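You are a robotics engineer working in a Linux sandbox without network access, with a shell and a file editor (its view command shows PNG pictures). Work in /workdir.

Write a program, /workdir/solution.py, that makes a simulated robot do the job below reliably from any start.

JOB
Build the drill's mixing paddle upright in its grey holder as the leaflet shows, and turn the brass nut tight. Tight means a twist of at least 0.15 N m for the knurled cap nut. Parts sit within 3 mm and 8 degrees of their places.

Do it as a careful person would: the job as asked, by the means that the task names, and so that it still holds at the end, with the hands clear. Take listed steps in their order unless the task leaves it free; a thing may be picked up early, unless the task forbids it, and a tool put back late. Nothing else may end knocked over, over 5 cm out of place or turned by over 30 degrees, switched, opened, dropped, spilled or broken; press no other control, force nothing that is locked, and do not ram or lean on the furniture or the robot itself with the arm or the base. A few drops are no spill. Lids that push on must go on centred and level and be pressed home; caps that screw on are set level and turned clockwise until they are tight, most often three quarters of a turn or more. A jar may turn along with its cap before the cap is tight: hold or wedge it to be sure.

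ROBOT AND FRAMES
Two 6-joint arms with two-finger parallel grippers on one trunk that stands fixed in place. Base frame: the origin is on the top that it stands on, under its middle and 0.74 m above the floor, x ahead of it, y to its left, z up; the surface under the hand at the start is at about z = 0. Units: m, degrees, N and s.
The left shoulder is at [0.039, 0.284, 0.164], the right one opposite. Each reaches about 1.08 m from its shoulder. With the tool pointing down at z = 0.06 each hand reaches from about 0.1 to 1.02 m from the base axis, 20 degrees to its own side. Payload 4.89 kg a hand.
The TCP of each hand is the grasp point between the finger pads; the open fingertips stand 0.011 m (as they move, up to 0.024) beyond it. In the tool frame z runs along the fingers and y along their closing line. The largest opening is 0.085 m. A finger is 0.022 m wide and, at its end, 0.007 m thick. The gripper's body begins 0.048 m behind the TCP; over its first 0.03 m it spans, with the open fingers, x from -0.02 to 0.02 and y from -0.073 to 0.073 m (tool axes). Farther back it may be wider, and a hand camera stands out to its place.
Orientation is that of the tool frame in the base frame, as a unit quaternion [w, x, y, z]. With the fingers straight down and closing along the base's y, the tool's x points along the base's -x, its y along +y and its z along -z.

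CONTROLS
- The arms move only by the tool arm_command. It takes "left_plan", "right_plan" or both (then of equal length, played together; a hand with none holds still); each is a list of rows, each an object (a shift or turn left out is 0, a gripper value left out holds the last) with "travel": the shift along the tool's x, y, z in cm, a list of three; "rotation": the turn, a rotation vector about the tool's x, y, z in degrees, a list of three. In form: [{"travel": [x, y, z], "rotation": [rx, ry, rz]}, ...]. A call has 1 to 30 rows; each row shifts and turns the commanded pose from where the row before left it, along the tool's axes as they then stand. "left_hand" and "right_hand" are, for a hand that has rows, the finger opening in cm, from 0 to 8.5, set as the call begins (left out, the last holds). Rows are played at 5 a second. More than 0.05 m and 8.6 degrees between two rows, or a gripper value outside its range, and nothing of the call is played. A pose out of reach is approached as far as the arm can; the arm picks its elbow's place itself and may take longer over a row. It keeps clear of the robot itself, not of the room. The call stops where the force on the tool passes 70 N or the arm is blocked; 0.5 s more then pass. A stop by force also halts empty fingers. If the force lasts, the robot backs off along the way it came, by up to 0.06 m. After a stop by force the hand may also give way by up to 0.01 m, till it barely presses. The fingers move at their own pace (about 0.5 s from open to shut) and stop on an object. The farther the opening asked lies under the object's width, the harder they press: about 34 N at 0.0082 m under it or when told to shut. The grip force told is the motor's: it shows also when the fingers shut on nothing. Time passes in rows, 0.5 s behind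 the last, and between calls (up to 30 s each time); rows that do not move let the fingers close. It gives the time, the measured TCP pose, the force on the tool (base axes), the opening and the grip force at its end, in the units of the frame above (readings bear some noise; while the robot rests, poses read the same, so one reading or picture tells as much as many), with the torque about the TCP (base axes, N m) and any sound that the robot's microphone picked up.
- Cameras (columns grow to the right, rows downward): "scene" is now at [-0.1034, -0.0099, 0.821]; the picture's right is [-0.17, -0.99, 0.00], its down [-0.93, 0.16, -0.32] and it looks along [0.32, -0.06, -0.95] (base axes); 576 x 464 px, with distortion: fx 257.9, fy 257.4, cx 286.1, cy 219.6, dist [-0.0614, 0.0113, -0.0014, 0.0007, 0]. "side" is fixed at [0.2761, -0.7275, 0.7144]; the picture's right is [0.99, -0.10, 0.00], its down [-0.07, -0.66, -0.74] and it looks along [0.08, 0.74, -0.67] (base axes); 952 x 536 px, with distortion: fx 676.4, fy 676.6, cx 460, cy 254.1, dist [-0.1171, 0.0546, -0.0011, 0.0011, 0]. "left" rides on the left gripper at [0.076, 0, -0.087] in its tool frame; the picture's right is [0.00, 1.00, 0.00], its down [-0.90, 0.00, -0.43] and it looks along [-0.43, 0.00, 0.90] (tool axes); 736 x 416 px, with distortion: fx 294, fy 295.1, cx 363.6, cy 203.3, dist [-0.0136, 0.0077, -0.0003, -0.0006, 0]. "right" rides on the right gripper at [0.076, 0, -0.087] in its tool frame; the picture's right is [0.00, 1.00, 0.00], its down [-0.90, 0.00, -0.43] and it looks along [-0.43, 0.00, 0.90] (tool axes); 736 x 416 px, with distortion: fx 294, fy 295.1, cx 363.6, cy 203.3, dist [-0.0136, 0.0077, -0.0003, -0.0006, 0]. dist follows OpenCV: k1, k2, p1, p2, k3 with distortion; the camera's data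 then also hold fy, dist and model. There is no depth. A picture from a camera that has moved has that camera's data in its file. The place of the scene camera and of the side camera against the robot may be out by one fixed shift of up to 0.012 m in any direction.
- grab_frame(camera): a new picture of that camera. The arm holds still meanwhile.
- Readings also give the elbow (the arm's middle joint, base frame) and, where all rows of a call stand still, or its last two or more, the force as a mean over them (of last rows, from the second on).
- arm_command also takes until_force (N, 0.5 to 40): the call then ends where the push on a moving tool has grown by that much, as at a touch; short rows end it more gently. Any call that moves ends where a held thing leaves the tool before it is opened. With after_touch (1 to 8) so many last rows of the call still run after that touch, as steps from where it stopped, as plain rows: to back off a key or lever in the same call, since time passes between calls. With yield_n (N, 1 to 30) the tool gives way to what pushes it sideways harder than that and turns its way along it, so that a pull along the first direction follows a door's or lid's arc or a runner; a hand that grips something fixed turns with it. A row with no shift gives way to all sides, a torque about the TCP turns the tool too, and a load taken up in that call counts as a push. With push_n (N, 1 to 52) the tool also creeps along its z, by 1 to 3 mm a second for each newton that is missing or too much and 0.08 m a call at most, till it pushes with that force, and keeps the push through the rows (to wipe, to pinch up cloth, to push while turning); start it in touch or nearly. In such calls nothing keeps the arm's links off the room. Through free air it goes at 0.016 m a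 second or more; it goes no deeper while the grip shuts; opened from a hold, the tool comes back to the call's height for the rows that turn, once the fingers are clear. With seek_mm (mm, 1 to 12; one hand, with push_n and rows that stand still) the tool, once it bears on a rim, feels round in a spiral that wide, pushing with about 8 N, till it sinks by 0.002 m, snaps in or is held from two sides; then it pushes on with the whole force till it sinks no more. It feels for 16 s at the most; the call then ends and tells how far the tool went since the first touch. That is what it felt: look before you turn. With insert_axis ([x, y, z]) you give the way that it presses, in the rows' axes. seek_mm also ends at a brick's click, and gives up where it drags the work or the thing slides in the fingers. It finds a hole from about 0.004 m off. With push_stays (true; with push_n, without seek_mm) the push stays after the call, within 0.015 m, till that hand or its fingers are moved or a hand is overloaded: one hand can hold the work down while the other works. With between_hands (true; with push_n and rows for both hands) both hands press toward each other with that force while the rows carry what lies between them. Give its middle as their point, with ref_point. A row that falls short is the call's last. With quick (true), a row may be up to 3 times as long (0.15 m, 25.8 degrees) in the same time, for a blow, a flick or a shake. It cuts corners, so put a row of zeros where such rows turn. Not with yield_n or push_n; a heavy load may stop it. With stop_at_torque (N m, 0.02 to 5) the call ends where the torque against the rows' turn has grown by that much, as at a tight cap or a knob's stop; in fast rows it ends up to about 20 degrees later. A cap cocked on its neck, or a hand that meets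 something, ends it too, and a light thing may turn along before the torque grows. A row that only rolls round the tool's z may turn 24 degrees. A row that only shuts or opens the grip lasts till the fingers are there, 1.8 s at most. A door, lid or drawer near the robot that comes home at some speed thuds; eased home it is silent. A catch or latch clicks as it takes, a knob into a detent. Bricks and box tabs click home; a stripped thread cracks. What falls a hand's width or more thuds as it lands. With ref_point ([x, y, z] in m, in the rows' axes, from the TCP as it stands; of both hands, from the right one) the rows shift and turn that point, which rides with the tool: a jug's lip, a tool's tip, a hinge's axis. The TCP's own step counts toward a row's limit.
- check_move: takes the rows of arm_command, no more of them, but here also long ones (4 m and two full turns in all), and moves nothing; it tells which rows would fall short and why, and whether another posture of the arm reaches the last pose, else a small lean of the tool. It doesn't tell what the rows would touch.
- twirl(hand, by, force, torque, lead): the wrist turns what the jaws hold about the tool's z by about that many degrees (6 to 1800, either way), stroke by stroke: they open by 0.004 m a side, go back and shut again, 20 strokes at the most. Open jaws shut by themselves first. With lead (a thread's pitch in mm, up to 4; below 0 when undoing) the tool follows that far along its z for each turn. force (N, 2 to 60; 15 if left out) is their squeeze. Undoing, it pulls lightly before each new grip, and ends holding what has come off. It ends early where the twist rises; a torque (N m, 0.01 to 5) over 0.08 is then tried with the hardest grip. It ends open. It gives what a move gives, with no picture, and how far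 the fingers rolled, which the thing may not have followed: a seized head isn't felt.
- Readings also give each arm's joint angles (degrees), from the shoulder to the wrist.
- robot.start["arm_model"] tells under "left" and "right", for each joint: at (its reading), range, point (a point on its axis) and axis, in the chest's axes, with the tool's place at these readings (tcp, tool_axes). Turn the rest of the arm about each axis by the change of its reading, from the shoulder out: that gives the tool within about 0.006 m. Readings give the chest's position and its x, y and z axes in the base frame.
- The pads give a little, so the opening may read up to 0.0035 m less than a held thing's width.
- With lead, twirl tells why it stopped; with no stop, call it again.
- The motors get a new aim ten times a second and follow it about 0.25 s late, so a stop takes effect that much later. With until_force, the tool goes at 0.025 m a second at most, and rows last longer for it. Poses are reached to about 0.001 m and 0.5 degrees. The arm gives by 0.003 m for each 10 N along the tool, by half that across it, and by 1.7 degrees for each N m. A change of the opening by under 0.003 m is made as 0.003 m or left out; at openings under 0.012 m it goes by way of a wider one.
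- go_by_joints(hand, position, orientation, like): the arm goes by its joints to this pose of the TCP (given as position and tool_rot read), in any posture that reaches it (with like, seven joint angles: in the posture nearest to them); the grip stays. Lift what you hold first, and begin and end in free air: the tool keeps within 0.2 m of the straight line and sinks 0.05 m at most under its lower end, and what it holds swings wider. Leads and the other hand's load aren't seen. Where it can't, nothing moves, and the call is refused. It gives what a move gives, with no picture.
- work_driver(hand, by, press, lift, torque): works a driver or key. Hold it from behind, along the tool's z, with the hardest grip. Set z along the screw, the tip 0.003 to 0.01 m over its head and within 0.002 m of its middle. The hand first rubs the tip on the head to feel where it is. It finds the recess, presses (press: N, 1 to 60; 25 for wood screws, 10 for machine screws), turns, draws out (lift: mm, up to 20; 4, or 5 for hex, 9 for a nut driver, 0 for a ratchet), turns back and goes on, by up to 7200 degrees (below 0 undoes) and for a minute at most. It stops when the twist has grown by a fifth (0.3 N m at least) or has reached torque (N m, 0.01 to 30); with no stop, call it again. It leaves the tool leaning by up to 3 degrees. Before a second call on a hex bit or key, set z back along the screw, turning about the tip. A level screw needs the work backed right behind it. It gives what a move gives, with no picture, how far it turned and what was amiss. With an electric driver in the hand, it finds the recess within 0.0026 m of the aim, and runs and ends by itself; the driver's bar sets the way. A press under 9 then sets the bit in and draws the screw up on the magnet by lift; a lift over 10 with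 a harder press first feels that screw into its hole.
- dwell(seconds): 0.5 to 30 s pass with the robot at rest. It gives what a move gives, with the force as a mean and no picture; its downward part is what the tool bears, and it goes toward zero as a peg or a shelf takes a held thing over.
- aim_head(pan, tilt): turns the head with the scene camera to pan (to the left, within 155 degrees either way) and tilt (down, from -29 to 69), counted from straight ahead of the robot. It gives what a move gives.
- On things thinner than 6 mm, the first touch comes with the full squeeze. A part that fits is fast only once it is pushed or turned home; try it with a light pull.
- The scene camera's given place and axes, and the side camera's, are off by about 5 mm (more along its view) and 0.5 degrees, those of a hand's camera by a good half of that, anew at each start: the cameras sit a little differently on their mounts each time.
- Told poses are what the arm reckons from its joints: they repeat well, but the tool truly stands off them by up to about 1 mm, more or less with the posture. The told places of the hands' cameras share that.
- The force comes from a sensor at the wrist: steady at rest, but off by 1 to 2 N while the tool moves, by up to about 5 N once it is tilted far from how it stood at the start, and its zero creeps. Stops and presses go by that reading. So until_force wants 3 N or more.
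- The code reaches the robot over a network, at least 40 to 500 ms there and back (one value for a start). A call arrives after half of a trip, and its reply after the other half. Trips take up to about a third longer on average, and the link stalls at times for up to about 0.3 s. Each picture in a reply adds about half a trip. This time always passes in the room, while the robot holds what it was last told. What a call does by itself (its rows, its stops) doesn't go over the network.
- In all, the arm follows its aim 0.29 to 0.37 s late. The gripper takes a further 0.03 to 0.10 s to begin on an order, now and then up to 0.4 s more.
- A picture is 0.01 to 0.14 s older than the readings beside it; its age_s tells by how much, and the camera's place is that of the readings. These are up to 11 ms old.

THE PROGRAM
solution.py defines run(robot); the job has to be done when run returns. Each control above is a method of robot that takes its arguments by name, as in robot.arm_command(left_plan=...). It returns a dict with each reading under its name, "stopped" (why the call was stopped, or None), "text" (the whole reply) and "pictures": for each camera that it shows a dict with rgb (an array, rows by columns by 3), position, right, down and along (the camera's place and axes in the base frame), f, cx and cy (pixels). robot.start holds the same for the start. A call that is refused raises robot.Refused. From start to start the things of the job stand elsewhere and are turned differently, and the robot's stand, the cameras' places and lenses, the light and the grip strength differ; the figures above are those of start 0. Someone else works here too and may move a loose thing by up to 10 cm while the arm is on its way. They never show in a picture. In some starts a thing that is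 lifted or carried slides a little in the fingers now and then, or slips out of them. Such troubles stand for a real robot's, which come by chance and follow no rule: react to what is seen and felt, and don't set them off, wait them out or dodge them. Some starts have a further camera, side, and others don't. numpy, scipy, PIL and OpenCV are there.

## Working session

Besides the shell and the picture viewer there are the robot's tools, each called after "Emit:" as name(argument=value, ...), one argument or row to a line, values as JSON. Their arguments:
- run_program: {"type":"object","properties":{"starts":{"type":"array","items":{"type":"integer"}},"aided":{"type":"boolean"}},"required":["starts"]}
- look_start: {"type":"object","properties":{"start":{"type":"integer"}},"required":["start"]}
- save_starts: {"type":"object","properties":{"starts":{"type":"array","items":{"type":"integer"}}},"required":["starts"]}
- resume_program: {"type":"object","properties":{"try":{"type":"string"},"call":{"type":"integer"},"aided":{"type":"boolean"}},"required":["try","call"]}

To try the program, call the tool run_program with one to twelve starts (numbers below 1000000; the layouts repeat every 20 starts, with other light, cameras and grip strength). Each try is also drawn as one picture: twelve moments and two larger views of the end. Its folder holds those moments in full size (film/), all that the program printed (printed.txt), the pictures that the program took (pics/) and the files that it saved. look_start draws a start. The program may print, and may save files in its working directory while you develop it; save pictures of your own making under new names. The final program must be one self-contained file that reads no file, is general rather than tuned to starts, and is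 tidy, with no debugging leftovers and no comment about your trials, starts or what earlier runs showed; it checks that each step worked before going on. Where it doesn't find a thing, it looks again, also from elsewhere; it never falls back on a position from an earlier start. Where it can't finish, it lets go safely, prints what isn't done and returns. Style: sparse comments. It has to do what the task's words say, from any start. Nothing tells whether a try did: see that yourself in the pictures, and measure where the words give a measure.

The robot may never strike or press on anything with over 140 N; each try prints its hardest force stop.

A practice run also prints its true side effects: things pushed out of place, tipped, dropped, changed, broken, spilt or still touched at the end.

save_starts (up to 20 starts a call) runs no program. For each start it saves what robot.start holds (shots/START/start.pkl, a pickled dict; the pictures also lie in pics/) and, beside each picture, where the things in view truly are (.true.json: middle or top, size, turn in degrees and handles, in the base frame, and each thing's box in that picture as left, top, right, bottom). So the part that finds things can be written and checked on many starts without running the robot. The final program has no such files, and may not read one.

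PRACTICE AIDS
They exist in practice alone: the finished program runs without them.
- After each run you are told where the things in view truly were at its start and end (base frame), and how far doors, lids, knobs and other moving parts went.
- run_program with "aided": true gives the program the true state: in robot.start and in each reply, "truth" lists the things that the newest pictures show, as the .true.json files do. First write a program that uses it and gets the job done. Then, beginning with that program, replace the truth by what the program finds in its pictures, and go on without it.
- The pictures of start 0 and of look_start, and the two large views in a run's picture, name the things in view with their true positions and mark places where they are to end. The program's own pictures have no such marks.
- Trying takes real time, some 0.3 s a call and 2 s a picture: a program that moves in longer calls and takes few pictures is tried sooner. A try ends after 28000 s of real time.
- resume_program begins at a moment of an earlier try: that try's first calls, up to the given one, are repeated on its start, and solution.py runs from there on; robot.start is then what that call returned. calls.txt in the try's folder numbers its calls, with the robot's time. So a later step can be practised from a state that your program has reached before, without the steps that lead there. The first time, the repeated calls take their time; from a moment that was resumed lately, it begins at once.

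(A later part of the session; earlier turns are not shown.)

```bash
cd /workdir && cat src/c_fit.py src/d_find.py | head -330
```

```text
# ---------------------------------------------------------------- fitting shapes to pictures

def sample(image, pixels):
    """Bilinear look-up at an array of pixels; zero outside the picture."""
    flat = pixels.reshape(-1, 2).astype(np.float32)
    padded = np.resize(flat, (len(flat) // 1024 + 1, 1024, 2))
    values = cv2.remap(image, padded, None, cv2.INTER_LINEAR).reshape(-1, *image.shape[2:])
    return values[:len(flat)].reshape(*pixels.shape[:-1], *image.shape[2:])


class View:
    """One picture of the hand camera. The mount is the camera's offset from its told place."""

    def __init__(self, picture, tool, opening, mount):
        self.told = np.eye(4)
        self.told[:3] = np.array([picture[key] for key in ('right', 'down', 'along', 'position')]).T
        self.focal = np.array([picture['f'], picture.get('fy', picture['f'])])
        self.centre = np.array([picture['cx'], picture['cy']])
        self.distortion = picture.get('dist', [0] * 5)
        self.tool, self.mount = tool, mount
        self.rgb = cv2.GaussianBlur(np.asarray(picture['rgb'], np.float32), (0, 0), 0.7)
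        self.slopes = [cv2.Sobel(self.rgb, cv2.CV_32F, *order, scale=1 / 8) for order in ((1, 0), (0, 1))]
        self.level = cv2.GaussianBlur(self.rgb.mean(2), (0, 0), 3) + 20
        logs = np.log(self.rgb + 8)
        self.tint = np.dstack([logs[..., 0] - logs[..., 1], logs[..., 2] - logs[..., 1], logs.mean(2)])
        hand = [apply(tool, box(*ranges) * MM) for ranges in hand_boxes(opening)[:8]]
        self.hand, self.clear = [box_planes(corners) for corners in hand], 1 - self.cover(hand)

    @property
    def camera(self):
        return self.told @ self.mount

    def project(self, points):
        local = apply(inv(self.camera), points)
        depth = np.maximum(local[..., 2], 0.01)
        x, y = np.clip(local[..., 0] / depth, -3, 3), np.clip(local[..., 1] / depth, -3, 3)
        k1, k2, p1, p2, k3 = self.distortion
        r = x * x + y * y
        radial = 1 + r * (k1 + r * (k2 + r * k3))
        return self.centre + self.focal * np.stack([x * radial + 2 * p1 * x * y + p2 * (r + 2 * x * x),
                                                    y * radial + p1 * (r + 2 * y * y) + 2 * p2 * x * y], -1)

    def inside(self, pixels, border=3):
        return ((pixels > border) & (pixels < np.array(self.rgb.shape[1::-1]) - 1 - border)).all(-1)

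    def cover(self, bodies):
        mask = np.zeros(self.rgb.shape[:2], np.float32)
        for corners in bodies:
            cv2.fillConvexPoly(mask, cv2.convexHull(self.project(corners).round().astype(np.int32)), 1)
        return mask

    def outline(self, shape, frame, screens=()):
        """Visible edge points of a placed shape: places, pixels and the edges' normals in the picture."""
        eye = self.camera[:3, 3]
        points, tangents = shape.edges(apply(inv(frame), eye))
        points, tangents = apply(frame, points), tangents @ frame[:3, :3].T
        pixels = self.project(points)
        along = self.project(points + tangents * MM) - pixels
        length = norm(along, axis=1)
        scale = self.focal[0] * MM / norm(points - eye, axis=1)
        keep = self.inside(pixels) & (length > 0.15 * scale)
        keep[keep] = ~Solids([*self.hand, *screens]).hide(points[keep], eye)
        return points[keep], pixels[keep], (along[keep] / length[keep, None])[:, ::-1] * (1, -1)

    def contrast(self, pixels, normals):
        across = sum(sample(self.slopes[k], pixels) * normals[..., k, None] for k in range(2))
        lengthwise = sum(sample(self.slopes[k], pixels) * normals[..., 1 - k, None] * (1 - 2 * k) for k in range(2))
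        return np.maximum(norm(across, axis=-1) - 0.7 * norm(lengthwise, axis=-1), 0)

    def nearest_edges(self, pixels, normals, reach):
        """For each point the offset along its normal to the best edge, and that edge's weight."""
        offsets = np.arange(-reach - 0.5, reach + 0.51, 0.5)
        profile = self.contrast(pixels[:, None] + offsets[:, None] * normals[:, None], normals[:, None])
        profile /= sample(self.level, pixels)[:, None]
        before, here, after = profile[:, :-2], profile[:, 1:-1], profile[:, 2:]
        weight = np.where((here >= before) & (here > after), here ** 2 / (here ** 2 + EDGE_LEVEL ** 2), 0)
        best = (weight * np.exp(-(offsets[1:-1] / reach) ** 2)).argmax(1)
        before, here, after, weight = (a[np.arange(len(best)), best] for a in (before, here, after, weight))
        return offsets[best + 1] + 0.25 * (before - after) / np.minimum(before - 2 * here + after, -1e-9), weight


def box_planes(corners):
    sides = corners[[4, 2, 1]] - corners[0]
    sides /= norm(sides, axis=1)[:, None]
    return np.vstack([np.c_[sides, -sides @ corners[7]], np.c_[-sides, sides @ corners[0]]])


EDGE_LEVEL = 0.04
ON_TABLE = (20, 20, 0.02, 0.02, 0.02, 10)
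LOOSE = (10, 10, 10, 15, 15, 15)


class Fit:
    """A shape whose pose is being fitted; slack gives the mm and degrees it may move about the pivot's axes."""

    def __init__(self, shape, frame, slack, pivot=None, screens=()):
        self.shape, self.screens = shape, screens
        self.pivot = frame if pivot is None else pivot
        self.local = inv(self.pivot) @ frame
        self.slack = np.array(slack) * np.repeat([MM, np.pi / 180], 3)
        self.change = np.zeros(6)
        self.support = 0.0

    @property
    def frame(self):
        return self.pivot @ pose(self.change[:3], np.degrees(self.change[3:])) @ self.local


def refine(fits, views, reaches=(4, 3, 2, 2, 1.5, 1.5), mount=None):
    """Pulls the shapes' edges onto those in the views; a mount that is given is fitted along, in place."""
    for reach in reaches:
        unknown = 6 * len(fits) + 6
        slopes, gaps, weights = [np.zeros((0, unknown))], [[]], [[]]
        for k, fit in enumerate(fits):
            agree = []
            for view in views:
                points, pixels, normals = view.outline(fit.shape, fit.frame, fit.screens)
                if not len(points):
                    continue
                gap, weight = view.nearest_edges(pixels, normals, reach)
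                seen = apply(inv(view.camera), points)
                push = normals * view.focal / seen[:, 2:]
                push = np.c_[push, -(push * seen[:, :2]).sum(1) / seen[:, 2]]
                own = push @ (inv(view.camera) @ fit.pivot)[:3, :3]
                slope = np.zeros((len(points), unknown))
                slope[:, 6 * k:6 * k + 6] = np.c_[own, np.cross(apply(inv(fit.pivot), points) - fit.change[:3], own)]
                if mount is not None:
                    slope[:, -6:] = -np.c_[push, np.cross(seen, push)]
                slopes.append(slope), gaps.append(gap), weights.append(weight)
                agree.extend(weight * np.exp(-gap ** 2))
            fit.support = np.sum(agree) / (len(agree) + 10)
        slopes, gaps, weights = np.vstack(slopes), np.concatenate(gaps), np.concatenate(weights)
        offset = np.zeros(6) if mount is None else np.r_[mount[:3, 3], np.radians(turn_of(mount))]
        state = np.concatenate([fit.change for fit in fits] + [offset])
        stiffness = np.concatenate([fit.slack for fit in fits] + [[4 * MM] * 3 + [0.01] * 3]) ** -2.0
        step = np.zeros(unknown)
        for width in np.geomspace(reach, reach / 3.5, 4):
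            trusted = slopes.T * weights / (1 + ((gaps - slopes @ step) / width) ** 2) ** 2
            step = np.linalg.solve(trusted @ slopes + np.diag(stiffness), trusted @ gaps - stiffness * state)
        for k, fit in enumerate(fits):
            fit.change = fit.change + step[6 * k:6 * k + 6]
        if mount is not None:
            mount[:] = mount @ pose(step[-6:-3], np.degrees(step[-3:]))
    return fits[0]


# ---------------------------------------------------------------- finding things

CELL = 2 * MM
GROUND = np.stack(np.meshgrid(np.arange(-0.05, 0.52, CELL), np.arange(-0.5, 0.5, CELL), indexing='ij'), -1)
COARSE_TO_FINE = (8, 6, 4, 3, 2, 1.5, 1.5)
CONVINCING = 0.4
SAME_COLOUR = {NUT: GUARD.shape, LONG_SPACER: HOLDER}


def ramp(values, zero, one):
    return np.clip((values - zero) / (one - zero), 0, 1).astype(np.float32)


def usual_tint(views, points):
    pixels = [view.project(points) for view in views]
    return np.median(np.vstack([sample(view.tint, at)[sample(view.clear, at) > 0.99]
                                for view, at in zip(views, pixels)]), 0)


def thin_things(view, morphology):
    disc = cv2.getStructuringElement(cv2.MORPH_ELLIPSE, (13, 13))
    return ramp(cv2.morphologyEx(view.tint[..., 2], morphology, disc), 0.06, 0.3)


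def likeness(part, view, white):
    """How well each pixel has the part's colour; white is the tint of the grey board."""
    red, blue, light = np.moveaxis(view.tint - white, 2, 0)
    if part is SHAFT:
        return np.maximum(thin_things(view, cv2.MORPH_TOPHAT), thin_things(view, cv2.MORPH_BLACKHAT))
    if part in (GUARD, NUT):
        overexposed = ramp(blue + 2 * red, -0.15, -0.3)
        return np.maximum(ramp(blue, -0.45, -0.6) * ramp(red, 0.5, 0.4), overexposed)
    if part is PROPELLER:
        return ramp(red, 0.3, 0.45) * ramp(blue, -0.5, -0.3)
    if part is TURBINE:
        return ramp(blue - red, 0.15, 0.35)
    if part is LONG_SPACER:
        return ramp(np.hypot(red, blue), 0.4, 0.25) * ramp(light, -0.55, -0.9)
    return ramp(np.hypot(red, blue), 0.3, 0.2) * ramp(light, -1.2, -0.8)


def overhead(views, images, z, hidden=()):
    """The mean of the views' images on the level z, as a map over GROUND."""
    points = np.dstack([GROUND, np.full(GROUND.shape[:2], z)])
    total, count = 0, 0
    for view, image in zip(views, images):
        pixels, clear = view.project(points), view.clear * (1 - view.cover(hidden))
        total, count = total + sample(image * clear, pixels), count + sample(clear, pixels)
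    return (total / (count + 0.5)).astype(np.float32)


def blobs(image, inner, outer):
    band = outer & ~inner
    return cv2.filter2D(image, -1, inner / inner.sum() - band / band.sum(), borderType=cv2.BORDER_REPLICATE)


def round_blobs(image, radius):
    span = np.arange(-32, 33) * CELL
    distance = np.hypot(span, span[:, None])
    return blobs(image, distance < 0.9 * radius, distance < radius + 0.014)


def peaks(scores, count, apart):
    scores = scores.copy()
    for _ in range(count):
        cell = np.unravel_index(scores.argmax(), scores.shape)
        yield cell
        scores[norm(GROUND - GROUND[cell], axis=2) < apart] = -np.inf


def rectangles(image, inner, outer, yaws, count):
    """Poses at which a map is full in the inner rectangle and empty round it; both are (xs, ys) in mm."""
    half = int(norm(np.abs(outer).max(1)) * MM / CELL)
    span = np.arange(-half, half + 1) * CELL / MM
    cells = box(span, span, (0,)).reshape(len(span), -1, 3)
    scores = []
    for yaw in yaws:
        local = apply(spin(-yaw), cells)[..., :2]
        masks = [((local > np.min(sides, 1)) & (local < np.max(sides, 1))).all(2) for sides in (inner, outer)]
        scores.append(blobs(image, *masks))
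    return [shift(*GROUND[cell]) @ spin(yaws[np.argmax([score[cell] for score in scores])])
            for cell in peaks(np.max(scores, 0), count, 0.04)]


def sweep(shape, frames, views, heights=(0,)):
    """Slides each pose about by up to a centimetre; gives them back at their best places, the best first."""
    steps = np.arange(-10, 10.1, 1.5)
    shifts, scored = box(steps, steps, heights) * MM, []
    for frame in frames:
        hits, count = np.zeros(len(shifts)), 20
        for view in views:
            points, _, normals = view.outline(shape, frame)
            every = slice(None, None, len(points) // 60 + 1)
            pixels = view.project(points[every] + shifts[:, None])
            contrast = (view.contrast(pixels, normals[every]) / (sample(view.level, pixels) + 1)) ** 2
            hits, count = hits + (contrast / (contrast + EDGE_LEVEL ** 2)).sum(1), count + pixels.shape[1]
        scored.append((hits.max() / count, shift(*shifts[hits.argmax()]) @ frame))
    return [frame for _, frame in sorted(scored, key=lambda entry: -entry[0])]


def nearest(views, spot, count):
    """The views that show a place best."""
    return sorted(views, key=lambda view: -sample(view.clear, view.project(spot[None, :3, 3]))[0]
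                  / norm((view.camera - spot)[:3, 3]))[:count]


def best_fit(shape, frames, views, slack, reaches=COARSE_TO_FINE, **options):
    fits = [refine([Fit(shape, frame, slack, **options)], views, reaches) for frame in frames]
    return max(fits, key=lambda fit: fit.support)


def centred(tool, frame):
    """The part's pose as the closing pads leave it: its axis in the plane midway between them."""
    held = inv(tool) @ frame
    lean = np.cross(held[:3, 2], held[:3, 2] * (1, 0, 1))
    held[:3, :3] = pose(turn=np.degrees(lean))[:3, :3] @ held[:3, :3]
    held[1, 3] = 0
    return tool @ held


def laid(part, frame, z):
    """The nearest pose in which the part lies, or stands on its head, on the level z."""
    hinge = part.middle(frame) @ spin(np.degrees(np.arctan2(frame[1, 2], frame[0, 2])))
    droop = 2.4 * (part is SHAFT)
    frame = hinge @ pitch(droop - wrap(tilt_of(frame), 90)) @ inv(hinge) @ frame
    return shift(z=z - apply(frame, part.shape.points)[:, 2].min()) @ frame


def fit_held(part, frame, view, gauged):
    """Between the pads a part can slide, pitch and twist, but not move along their closing line."""
    pivot = frame @ spin(yaw_of(inv(frame) @ view.tool @ DOWN)) @ shift(z=part.height - part.bite / 2)
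    if gauged:
        return best_fit(part.shape, [frame], [view], (1, 0.4, 0.1, 0.2, 3, 0.1), pivot=pivot)
    twists, play = (range(-24, 25, 12), 15) if part in BLADED else ([0], 0.1)
    twisted = [frame @ spin(twist) for twist in twists]
    slipped = [start @ shift(z=slip) for start in twisted for slip in np.arange(0, -part.bite, -0.004)]
    steady = best_fit(part.shape, twisted, [view], (0.5, 0.4, 0.5, 0.2, 0.7, play), (4, 3, 2, 1.5), pivot=pivot)
    slid = best_fit(part.shape, slipped, [view], (3, 0.4, 3, 0.2, 5, play), pivot=pivot)
    return steady if steady.support > 0.93 * slid.support else slid


class Scene:
    """Where everything was last seen."""

    def __init__(self, views, mount):
        self.where, self.built = {}, []
        self.table = usual_tint(views, filled((0, 330), (-450, 450), (0, 0), 10))
        low = self.off_colour(views, 0.004)
        frames = rectangles(low, ((-100, 100), (-140, 140)), ((-115, 115), (-155, 155)), range(0, 180, 3), 1)
        plate, holder = best_fit(PLATE, frames, views, ON_TABLE), self.search_holder(views)
        refine([plate, holder], views, COARSE_TO_FINE, mount)
        board = best_fit(BOARD, [plate.frame, plate.frame @ spin(180)], views, ON_TABLE, (3, 2, 1.5))
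        low[norm(GROUND - board.frame[:2, 3], axis=2) < 0.15] = 0
        frames = rectangles(low, ((0, 30), (-210, 210)), ((-20, 30), (-260, 260)), range(-45, 46, 2), 1)
        leaflet = best_fit(LEAFLET, frames, views, ON_TABLE)
        if board.support < 0.3 or leaflet.support < 0.2 or holder.support < 0.5:
            raise Failure('the board, the leaflet or the holder was not found')
        self.board, self.leaflet, self.holder = board.frame, leaflet.frame, holder.frame
        self.white = usual_tint(views, apply(self.board, filled((-90, 90), (-130, 130), (8, 8), 10)))
        self.where[SHAFT] = self.board @ IN_STAND
        for part in (GUARD, TURBINE, PROPELLER, NUT, LONG_SPACER, SHORT_SPACER):
            self.search(part, views)

    def off_colour(self, views, z):
        """A map of what differs from the table in colour, or is brighter; shadows do not count."""
        changes = [np.maximum(view.tint - self.table, (-9, -9, 0)) * (1, 1, 0.5) for view in views]
        return overhead(views, [ramp(norm(change, axis=2), 0.12, 0.22) for change in changes], z)

    def things(self, *but):
        fixed = [(LEAFLET, self.leaflet), (HOLDER, self.holder), (STAND, self.board)]
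        return fixed + [(part.shape, frame) for part, frame in self.where.items() if part not in but]

    def furniture(self, *but):
        return [body for shape, frame in self.things(*but) for body in shape.solids.placed(frame)]

    def bodies(self, *but):
        """Everything that the hand has to keep clear of above the table and the board."""
        paddle = [part.envelope.placed(frame)[0] for part, frame in self.where.items()
                  if part in (SHAFT, *self.built) and part not in but]
        return self.furniture(*but) + paddle + ROBOT.solids.bodies + PEGS.solids.placed(self.board)

    def floor(self):
        return [np.array([[0.0, 0, 1, 0]]), *PLATE.solids.placed(self.board)]
```

```bash
cd /workdir && cat src/c_fit.py src/d_find.py | tail -n +331
```

```text
    def levels(self, frame, radius):
        """The heights of the table, board, holder or guard disc on a ring round the frame."""
        bodies = PLATE.solids.placed(self.board) + STAND.solids.placed(self.board) + HOLDER.solids.placed(self.holder)
        bodies += GUARD.shape.solids.placed(self.where[GUARD])[1:] if GUARD in self.built else []
        return np.unique(Solids(bodies).tops(frame[:3, 3] + ring(radius, 0, 12)))

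    # the holder and what is built in it

    def stack(self):
        bodies = [hull / MM for part in self.built if part not in BLADED
                  for hull in part.shape.hulls(shift(z=part.seat))]
        return Shape([HOLDER.corners[0] / MM, *bodies], spacing=2.5) if bodies else HOLDER

    def search_holder(self, views):
        frames = rectangles(self.off_colour(views, 0.025), ((-50, 50), (-40, 40)), ((-70, 70), (-60, 60)),
                            range(0, 180, 5), 3)
        if GUARD in self.built:
            frames = sweep(self.stack(), [frame @ spin(yaw) for frame in frames for yaw in range(0, 180, 10)], views)
        return best_fit(self.stack(), frames[:3], views, ON_TABLE)

    def move_holder(self, frame):
        for part in self.built:
            self.where[part] = frame @ inv(self.holder) @ self.where[part]
        self.holder = frame

    def track_holder(self, views, screens=()):
        blades = [body for part in self.built if part in BLADED for body in part.shape.solids.placed(self.where[part])]
        slack = (5, 5, 0.02, 0.02, 0.02, 0.2 if GUARD in self.built else 2)
        fit = best_fit(self.stack(), [self.holder], views, slack, screens=[*screens, *blades])
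        if fit.support > 0.3:
            self.move_holder(fit.frame)
        return fit.support > 0.3

    def read_label(self, views):
        """Turns the holder's frame so that its lettered face is at -y; tells whether a long face was seen well."""
        sights = []
        for turn, view in product((0, 180), views):
            face = self.holder @ spin(turn) @ shift(y=-0.04, z=0.018)
            pixels = view.project(apply(face, box(range(-30, 31, 2), (0,), (-9, 0, 9)) * MM)).reshape(-1, 3, 2)
            eye = apply(inv(face), view.camera[:3, 3])
            below, middle, above = sample(view.tint[..., 2], pixels).mean(0)
            lettered = middle - (below + above) / 2 > 0.09
            sights.append((-eye[1] / (eye @ eye) * sample(view.clear, pixels).min(), turn + 180 * (not lettered)))
        quality, turn = max(sights)
        if quality > 0.5:
            self.holder = self.holder @ spin(turn)
        return quality > 0.5

    def fit_built(self, part, frame, views):
        fit = best_fit(part.shape, [frame @ spin(twist) for twist in ((0, -10, 10) if part.period else (0,))], views,
                       (0.5, 0.5, 4, 0.3, 0.3, 10), (6, 4, 3, 2, 1.5), screens=self.furniture(part))
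        return fit.frame if fit.support > 0.36 else None

    # loose parts

    def merit(self, part, fit, views):
        """Edge support, less where the shape does not have the part's colour."""
        decoys = [hull for shape, frame in self.things() if shape is SAME_COLOUR.get(part)
                  for hull in shape.hulls(frame)]
        coloured, area = 0, 1
        for view in views:
            cover, telling = view.cover(part.shape.hulls(fit.frame)) * view.clear, 1 - view.cover(decoys)
            coloured += (cover * telling * likeness(part, view, self.white)).sum()
            area += (cover * (0.3 + 0.7 * telling)).sum()
        return fit.support * (1 if part is SHAFT else min(1, 2 * coloured / area))

    def sockets(self):
        return self.board @ IN_STAND, self.holder @ shift(z=SHAFT.seat)

    def socketed(self, part, frame):
        return part is SHAFT and any(norm((frame - socket)[:3, 3]) < 6 * MM for socket in self.sockets())

    def rests(self, part, frame):
        """Whether the part would lie on something there, and be sunk in nothing."""
        gap = Solids(self.floor() + self.furniture(part)).distance(apply(frame, part.shape.points)).min()
        return self.socketed(part, frame) or abs(gap) < 4 * MM

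    def slid(self, part, frame, views):
        return best_fit(part.shape, [frame], views, ON_TABLE, screens=self.furniture(part), pivot=part.middle(frame))

    def settled(self, part, frames, views):
        """A free fit, or a level one where the part can rest so and that explains the pictures about as well."""
        screens = self.furniture(part)
        if self.socketed(part, frames[0]):
            return best_fit(part.shape, frames, views, (0.5, 0.5, 0.1, 1, 1, 0.1), screens=screens)
        free = best_fit(part.shape, frames, views, LOOSE, (6, 4, 3, 2, 1.5, 1.5), screens=screens)
        if part not in BLADED and is_lying(free.frame):  # a lying rod rolls into line with the pads
            free.local = spin(np.degrees(np.arctan2(-free.frame[2, 0], free.frame[2, 1])))
        fits, tilt = [(free.support * self.rests(part, free.frame), free)], tilt_of(free.frame)
        standing = tilt < 4 if part is SHAFT else min(tilt, tilt_of(frames[0])) < 25
        for z in self.levels(free.frame, 0.01) if standing else ():
            starts = [upright(frame @ shift(z=part.height), z) for frame in (free.frame, frames[0])]
            starts += [starts[0] @ part.flip] * (part is NUT)
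            fit = best_fit(part.shape, starts, views, ON_TABLE, (6, 4, 3, 2, 1.5), screens=screens)
            middle, hub, rim = (self.levels(fit.frame, r) for r in (2 * MM, part.hub / 2 - 2 * MM, part.radius))
            if middle.max() == z >= hub.max():
                fits.append((fit.support * (1.35 if middle.min() == rim.max() else 1.08), fit))
        for z in self.levels(part.middle(free.frame), 0.01) if tilt > 65 and part in (SHAFT, NUT, *SPACERS) else ():
            fit = self.slid(part, laid(part, free.frame, z), views)
            if self.rests(part, fit.frame):
                fits.append((fit.support * 1.15, fit))
        return max(fits, key=lambda entry: entry[0])[1]

    def track(self, part, views):
        """Whether the last view has the part where it was; colour counts less here, as glare can wash it out."""
        frame = self.where[part]
        fit = self.slid(part, frame, views) if tilt_of(frame) > 45 else self.settled(part, [frame], views)
        latest = refine([Fit(part.shape, fit.frame, ON_TABLE, screens=fit.screens)], views[-1:], (1.5,))
        score = (latest.support + self.merit(part, latest, views[-1:])) / 2
        found = score > (0.3 if part is SHAFT else CONVINCING) and self.rests(part, fit.frame)
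        if found:
            self.where[part] = fit.frame @ spin(0 if part.period else -yaw_of(inv(frame) @ fit.frame))
        return found

    def votes(self, part, views, heights, open_tops=()):
        """Maps of where the views agree on the part's colour, one for each height."""
        images = [likeness(part, view, self.white) for view in views]
        if part is SHORT_SPACER:
            images = [image * thin_things(view, cv2.MORPH_TOPHAT) for image, view in zip(images, views)]
        hidden = [hull for shape, frame in self.things(part) if shape not in open_tops for hull in shape.hulls(frame)]
        return np.array([overhead(views, images, z, hidden + ROBOT.corners) for z in heights])

    def upright_guesses(self, part, views):
        if part is SHAFT:
            yield from ([socket] for socket in self.sockets())
        heights = (0.06, 0.1, 0.14, 0.18) if part is SHAFT else (0.02,)
        scores = round_blobs(self.votes(part, views, heights).mean(0), 0.006 if part is SHAFT else part.radius)
        for cell in peaks(scores, 6, 0.02):
            spot, twists = shift(*GROUND[cell]), range(0, part.period or 1, 10)
            if scores[cell] > 0.03:
                frames = [spot @ shift(z=z) @ spin(twist) for z, twist in product(self.levels(spot, 0.01), twists)]
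                yield sweep(part.shape, frames, nearest(views, spot, 6))[:2]

    def lying_shaft_guesses(self, views):
        low = self.votes(SHAFT, views, (0.01, 0.02, 0.03), {HOLDER}).mean(0)
        for spot in rectangles(low, ((-100, 100), (-6, 6)), ((-100, 100), (-20, 20)), range(0, 180, 2), 3):
            frames = [spot @ shift(along, 0, 0.012 + abs(rise) / 500) @ spin(end) @ pitch(90 + rise) @ spin(90)
                      @ shift(z=-SHAFT.height / 2)
                      for end, along, rise in product((0, 180), (-0.04, -0.02, 0, 0.02, 0.04), range(-18, 19, 3))]
            yield sweep(SHAFT.shape, frames, nearest(views, spot, 3), (-7, 0, 7))[:8]

    def fallen_guesses(self, part, views):
        heights, foot = np.arange(0.01, 0.101, 0.01), shift(z=-part.height / 2)
        open_tops = {HOLDER, GUARD.shape} - {SAME_COLOUR.get(part)}
        scores = np.array([round_blobs(votes, part.radius) for votes in self.votes(part, views, heights, open_tops)])
        for cell in peaks(scores.max(0), 3, 0.02):
            spot = shift(*GROUND[cell], heights[scores[(..., *cell)].argmax()])
            frames = [spot @ spin(yaw) @ pitch(tilt) @ foot @ spin(twist - yaw * np.sign(90 - tilt))
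                      for tilt in np.linspace(0, 180, 9) for twist in range(0, part.period or 1, 20)
                      for yaw in np.linspace(0, 360, int(1 + 17 * np.sin(np.radians(tilt))), endpoint=False)]
            for flipped in (False, True):
                half = [frame for frame in frames if (tilt_of(frame) > 100) == flipped]
                yield sweep(part.shape, half, nearest(views, spot, 3), (-7, 0, 7))[:6]

    def search(self, part, views, fallen=False):
        """Looks for the part everywhere, standing and perhaps fallen over; tells whether it was found."""
        guesses, best = self.upright_guesses(part, views), (CONVINCING, None)
        if fallen:
            lying = self.lying_shaft_guesses(views) if part is SHAFT else self.fallen_guesses(part, views)
            guesses = chain(guesses, lying)
        for frames in guesses:
            fit = self.settled(part, frames, views)
            if self.rests(part, fit.frame):
                merit = self.merit(part, fit, views) * (0.8 if tilt_of(fit.frame) > 120 else 1)
                best = max(best, (merit, fit), key=lambda entry: entry[0])
            if best[0] > 0.55:
                break
        if best[1]:
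            self.where[part] = best[1].frame
        return best[1] is not None

    def free_spots(self, part):
        """Level places for the part away from the holder, those with the most room first."""
        spots = filled((130, 280), (-200, 260), (20, 20), 25)
        room = np.minimum(Solids(self.bodies()).distance(spots), norm(spots - self.holder[:3, 3], axis=1) - 0.1)
        for k in np.argsort(-room):
            levels = self.levels(shift(*spots[k]), part.radius + 5 * MM)
            if len(levels) == 1 and room[k] > part.radius:
                yield shift(*spots[k, :2], levels[0])
```

```bash
cd /workdir && sed -n 1,270p src/e_job.py
```

```text
# ---------------------------------------------------------------- planning

SURVEY = [(0.2, -0.08, 0.34, -80), (0.17, -0.17, 0.3, 0), (0.17, 0.17, 0.33, 0), (0.2, 0.17, 0.28, 90),
          (0.24, 0.1, 0.33, 180), (0.24, -0.12, 0.28, 180)]
SECOND_SURVEY = [(0.3, -0.25, 0.3, 150), (0.3, -0.25, 0.3, 30), (0.32, 0, 0.3, 0), (0.3, 0.22, 0.3, 0),
                 (0.28, 0.26, 0.3, 100), (0.3, 0.05, 0.3, 170)]
CROSSING = shift(0.26, 0, TRAVEL_Z) @ spin(MID_HEADING) @ DOWN
OPEN, SPARE = 0.085, 0.016
STEEP = 35


def cheapest(options, surcharge):
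    """Yields (cost, option) pairs' options by total cost; surcharges are worked out late, and None rules one out."""
    heap = [(cost, k, False, option) for k, (cost, option) in enumerate(options)]
    heapq.heapify(heap)
    while heap:
        cost, k, complete, option = heapq.heappop(heap)
        if complete:
            yield option
        elif (extra := surcharge(option)) is not None:
            heapq.heappush(heap, (cost + extra, k, True, option))


def crowding(tools, hand, solids):
    """A cost for passing close to things with the hand or the arm; None where they would touch."""
    gap = 0.012
    for tool in tools:
        links = right_arm_links(tool)
        if links is None:
            return None
        gap = min(gap, solids.distance(apply(tool, hand)).min(), (solids.distance(links[0]) - links[1]).min())
        if gap < 1.5 * MM:
            return None
    return 0.25 * ((0.012 - gap) / MM) ** 2


def heading_cost(tool, now):
    heading = yaw_of(tool @ DOWN)
    return 0.04 * abs(wrap(heading - MID_HEADING)) + 0.02 * abs(wrap(heading - yaw_of(now @ DOWN)))


def raised(tool):
    return at_height(tool, max(tool[2, 3], TRAVEL_Z))


def plumb(tool):
    return upright(tool @ DOWN, tool[2, 3]) @ DOWN


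def grips(part, frame):
    """Tool poses in the part's frame, with costs: the fingers close across the hub and may lean about that line."""
    ends = [np.eye(4)] + [part.flip] * (part in SPACERS)
    headings = range(30, 360, 60) if part is SHAFT else range(0, 360, 10)
    leans, depths = range(-48, 49, 8), [(0, part.bite, 8), (14, 0.7 * part.bite, 8), (10, part.bite + 6 * MM, 0)]
    if is_lying(frame):
        leans, depths = range(-88, 89, 8), [(0, part.bite, 5), (8, 0.7 * part.bite, 5), (20, part.bite, 2)]
    if is_lying(frame) and part is SHAFT:
        depths = [(abs(bite - 60) / 3 - 3 * reach, bite * MM, reach)
                  for bite, reach in product(range(50, 141, 10), (3, 6))]
    if part is NUT and tilt_of(frame) >= 135:  # taken at a slant, it can be laid on its side
        leans, depths = (-140, -132, 132, 140), [(0, 19 * MM, 3)]
    for end, heading, lean, (cost, bite, reach) in product(ends, headings, leans, depths):
        level = part.height - bite + (reach * np.cos(np.radians(lean)) + 11 * abs(np.sin(np.radians(lean)))) * MM
        grip = spin(heading) @ shift(z=level) @ pitch(lean) @ DOWN @ shift(z=reach * MM - FINGERTIP)
        slant = slant_of(frame @ end @ grip)
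        if slant < 52 and (reach or lean):
            camera_below = lean < -48
            yield cost + 0.5 * abs(lean) + 0.3 * slant + 30 * camera_below, (end, grip)


def rough_grips(part, frame):
    """A small fallen part can be taken any way round, which is good enough to bring it into the open."""
    if part in SMALL and tilt_of(frame) > 45:
        middle = inv(frame) @ part.middle(frame)
        for heading, lean in product(range(0, 360, 15), range(-32, 33, 8)):
            reach = (6 - 11 * abs(np.sin(np.radians(lean)))) * MM
            yield 120 + abs(lean), (np.eye(4), middle @ spin(heading) @ pitch(lean) @ DOWN @ shift(z=reach - FINGERTIP))


def stances(part, grip):
    """Poses on a level, with costs, from which a part so held settles upright, or else on its side or its head."""
    lean, limit = slant_of(grip), np.degrees(np.arctan2(part.hub, part.height)) - 5
    for tilt in [*np.arange(0, np.clip(lean - STEEP, 1, limit), 4), 90, 180]:
        frame = pitch(tilt) @ spin(-np.degrees(np.arctan2(grip[1, 2], grip[0, 2])))
        frame[2, 3] = -apply(frame, part.shape.points)[:, 2].min()
        cost = 0.3 * tilt + 60 * (tilt // 90) + max(0, lean - tilt - 44)
        yield from ((cost, spin(turn) @ frame) for turn in range(0, 360, 15))


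def approach(tool):
    """From afar, near and just clear to the grip; the last leg is plumb, to clear pegs and sockets."""
    clear = shift(z=0.045 if tool[2, 3] > 0.12 else 0.018) @ tool
    near = clear @ shift(z=-0.04)
    return [raised(near), near, clear, tool]


def approach_crowding(tool, hand, solids):
    far, near, clear, _ = approach(tool)
    return crowding([tool, clear, near, *between(near, far, 0.07, 90)], hand, solids)


# ---------------------------------------------------------------- the job

class Job:
    def __init__(self, robot):
        self.robot, self.arm = robot, Arm(robot, 'right')
        self.mount, self.scene = np.eye(4), None
        self.held = self.in_hand = self.taken_from = None
        self.blocked, self.tight = [], False

    def run(self):
        self.park_left_arm()
        self.survey()
        self.make_room()
        for part in PARTS:
            self.build_in(part)
        self.tighten()
        self.square_up()

    # looking

    def look(self):
        picture = self.robot.grab_frame(camera='right')['pictures']['right']
        return View(picture, self.arm.tool, self.arm.read('opening'), self.mount)

    def route(self, *goals):
        """A way over everything to the goals, if the arm can follow one."""
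        start, end = raised(self.arm.aim), raised(goals[0])
        first, last = ([plumb(tool)] if slant_of(tool) > STEEP else [] for tool in (start, end))
        for detour in ([], [CROSSING]):
            way = [start, *first, *detour, *last, end, *goals]
            if self.arm.reaches(*way):
                return way
        return None

    def travel(self, goal):
        if not (way := self.route(goal)):
            raise Failure('the arm finds no way')
        self.arm.go(*way)

    def tour(self, stops):
        for x, y, z, heading in stops:
            if way := self.route(shift(x, y, z) @ spin(heading) @ DOWN):
                self.arm.go(*way, opening=OPEN)
                yield self.look()

    def look_at(self, point, distance, heading, turns=(0, 40, -40, 90, -90, 140, -140, 180), z=0.275):
        """A view of a point from the heading, or from the first turn away from it that is free and in reach."""
        hand, solids = hand_points(OPEN), Solids(self.scene.bodies())
        for turn in turns:
            tool = shift(*point[:2], z) @ spin(heading + turn) @ DOWN @ shift(x=distance)
            if crowding([tool], hand, solids) == 0 and (way := self.route(tool)):
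                self.arm.go(*way, opening=OPEN)
                return self.look()
        raise Failure('no place to look from')

    def look_at_stack(self, turn=0):
        return self.look_at(self.scene.holder[:3, 3], 0.05, yaw_of(self.arm.aim @ DOWN) + turn)

    def park_left_arm(self):
        left = Arm(self.robot, 'left')
        arc = [shift(*LEFT_BASE[:2]) @ spin(-swing) @ shift(0.36, -0.134, CEILING) @ DOWN
               for swing in np.linspace(left.read('joint angles')[0], -140, 16)]
        left.go(at_height(left.aim, CEILING), *arc, arc[-1] @ shift(x=-0.26))

    def survey(self):
        self.arm.go(at_height(self.arm.aim, CEILING))
        views = list(self.tour(SURVEY))
        try:
            self.scene = Scene(views, self.mount)
        except Failure:
            views += self.tour(SECOND_SURVEY)
            self.scene = Scene(views, self.mount)
        self.read_label(views)

    def read_label(self, views):
        for turn in (90, -90):
            if self.scene.read_label(views):
                return
            views = [self.look_at(self.scene.holder[:3, 3], 0.1, yaw_of(self.scene.holder) + turn, (0, 25, -25, 180))]
        self.scene.read_label(views)

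    def find_holder(self):
        views = list(self.tour(SURVEY))
        if self.scene.track_holder(views):
            return
        fit = self.scene.search_holder(views)
        if fit.support < 0.35:
            raise Failure('the holder was not found again')
        turn = 180 * (abs(yaw_of(inv(self.scene.holder) @ fit.frame)) > 90)
        self.scene.move_holder(fit.frame @ spin(turn))

    def find(self, part):
        scene = self.scene
        scene.where.pop(part, None)
        if not any(scene.search(part, list(self.tour(stops)), fallen=True) for stops in (SURVEY, SECOND_SURVEY)):
            raise Failure(f'the {part.name} was not found')
        if part in SMALL:  # how it lies shows only from close by
            spot, views = part.middle(scene.where[part])[:3, 3], []
            with suppress(Failure):
                for turn in (0, -90):
                    views.append(self.look_at(spot, 0.02, yaw_of(self.arm.aim @ DOWN) + turn, z=spot[2] + 0.09))
                scene.search(part, views, fallen=True)

    def steady(self, part, grip, views, tolerance):
        """Adds a look to the views of the part and updates its place; tells whether the planned grip still suits."""
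        scene, view = self.scene, self.look()
        before = scene.where[part]
        if not view.inside(view.project(part.middle(before)[:3, 3]), 10):
            return True
        views[:] = *views[-2:], view
        if scene.track(part, views):
            now = scene.where[part]
            cost = approach_crowding(now @ grip, hand_points(part.hub + SPARE), Solids(scene.bodies(part)))
            return cost is not None and not differ(before, now, tolerance, 10)
        self.blocked.append(before @ grip)  # so the next look at that place is from elsewhere
        del views[:-1], scene.where[part]
        if tilt_of(before) < 45:
            scene.search(part, views)
        return False

    # picking up and putting down

    def free_grips(self, part, frame, bodies):
        """The grips that keep clear of the bodies, the handiest first."""
        hand, others = hand_points(part.hub + SPARE), Solids(bodies)
        fingers = np.vstack([points[points[:, 2] > -0.015] for points in (hand, hand_points(part.hub))])
        close = Solids(self.scene.floor() + part.shape.solids.placed(frame)[1:])

        def surcharge(option):
            tool = frame @ option[0] @ option[1]
            if not all(differ(tool, tried, 0.008, 25) for tried in self.blocked):
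                return None
            if min(close.distance(apply(tool, points)).min() for points in (fingers, hand)) < 1 * MM:
                return None
            return approach_crowding(tool, hand, others)

        return cheapest([(cost + heading_cost(frame @ end @ grip, self.arm.aim), (end, grip))
                         for cost, (end, grip) in chain(grips(part, frame), rough_grips(part, frame))], surcharge)

    def plan_pick(self, part):
        frame = self.scene.where[part]
        for end, grip in islice(self.free_grips(part, frame, self.scene.bodies(part)), 25):
            if way := self.route(*approach(frame @ end @ grip)):
                self.scene.where[part] = frame @ end
                return grip, way[:-3]
        del self.scene.where[part], self.blocked[:]
        raise Failure(f'the {part.name} cannot be reached')

    def reach_for(self, part):
        """Brings the open fingers round the part, looking twice on the way; gives the grip."""
        views = []
        for _ in range(8):
            if part not in self.scene.where:
                views = []
                self.find(part)
            grip, way = self.plan_pick(part)
            self.arm.go(*way, opening=part.hub + SPARE)
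            if not self.steady(part, grip, views, 12 * MM):
                continue
            self.arm.go(*approach(self.scene.where[part] @ grip)[:2])
            if not self.steady(part, grip, views, 3 * MM):
                continue
            _, near, clear, tool = approach(self.scene.where[part] @ grip)
            if self.arm.move(clear, tool, step=0.005, until_force=6):
                return grip
            self.blocked.append(tool)
            self.arm.go(clear, near, step=0.02)
        raise Failure(f'the fingers did not get round the {part.name}')
```

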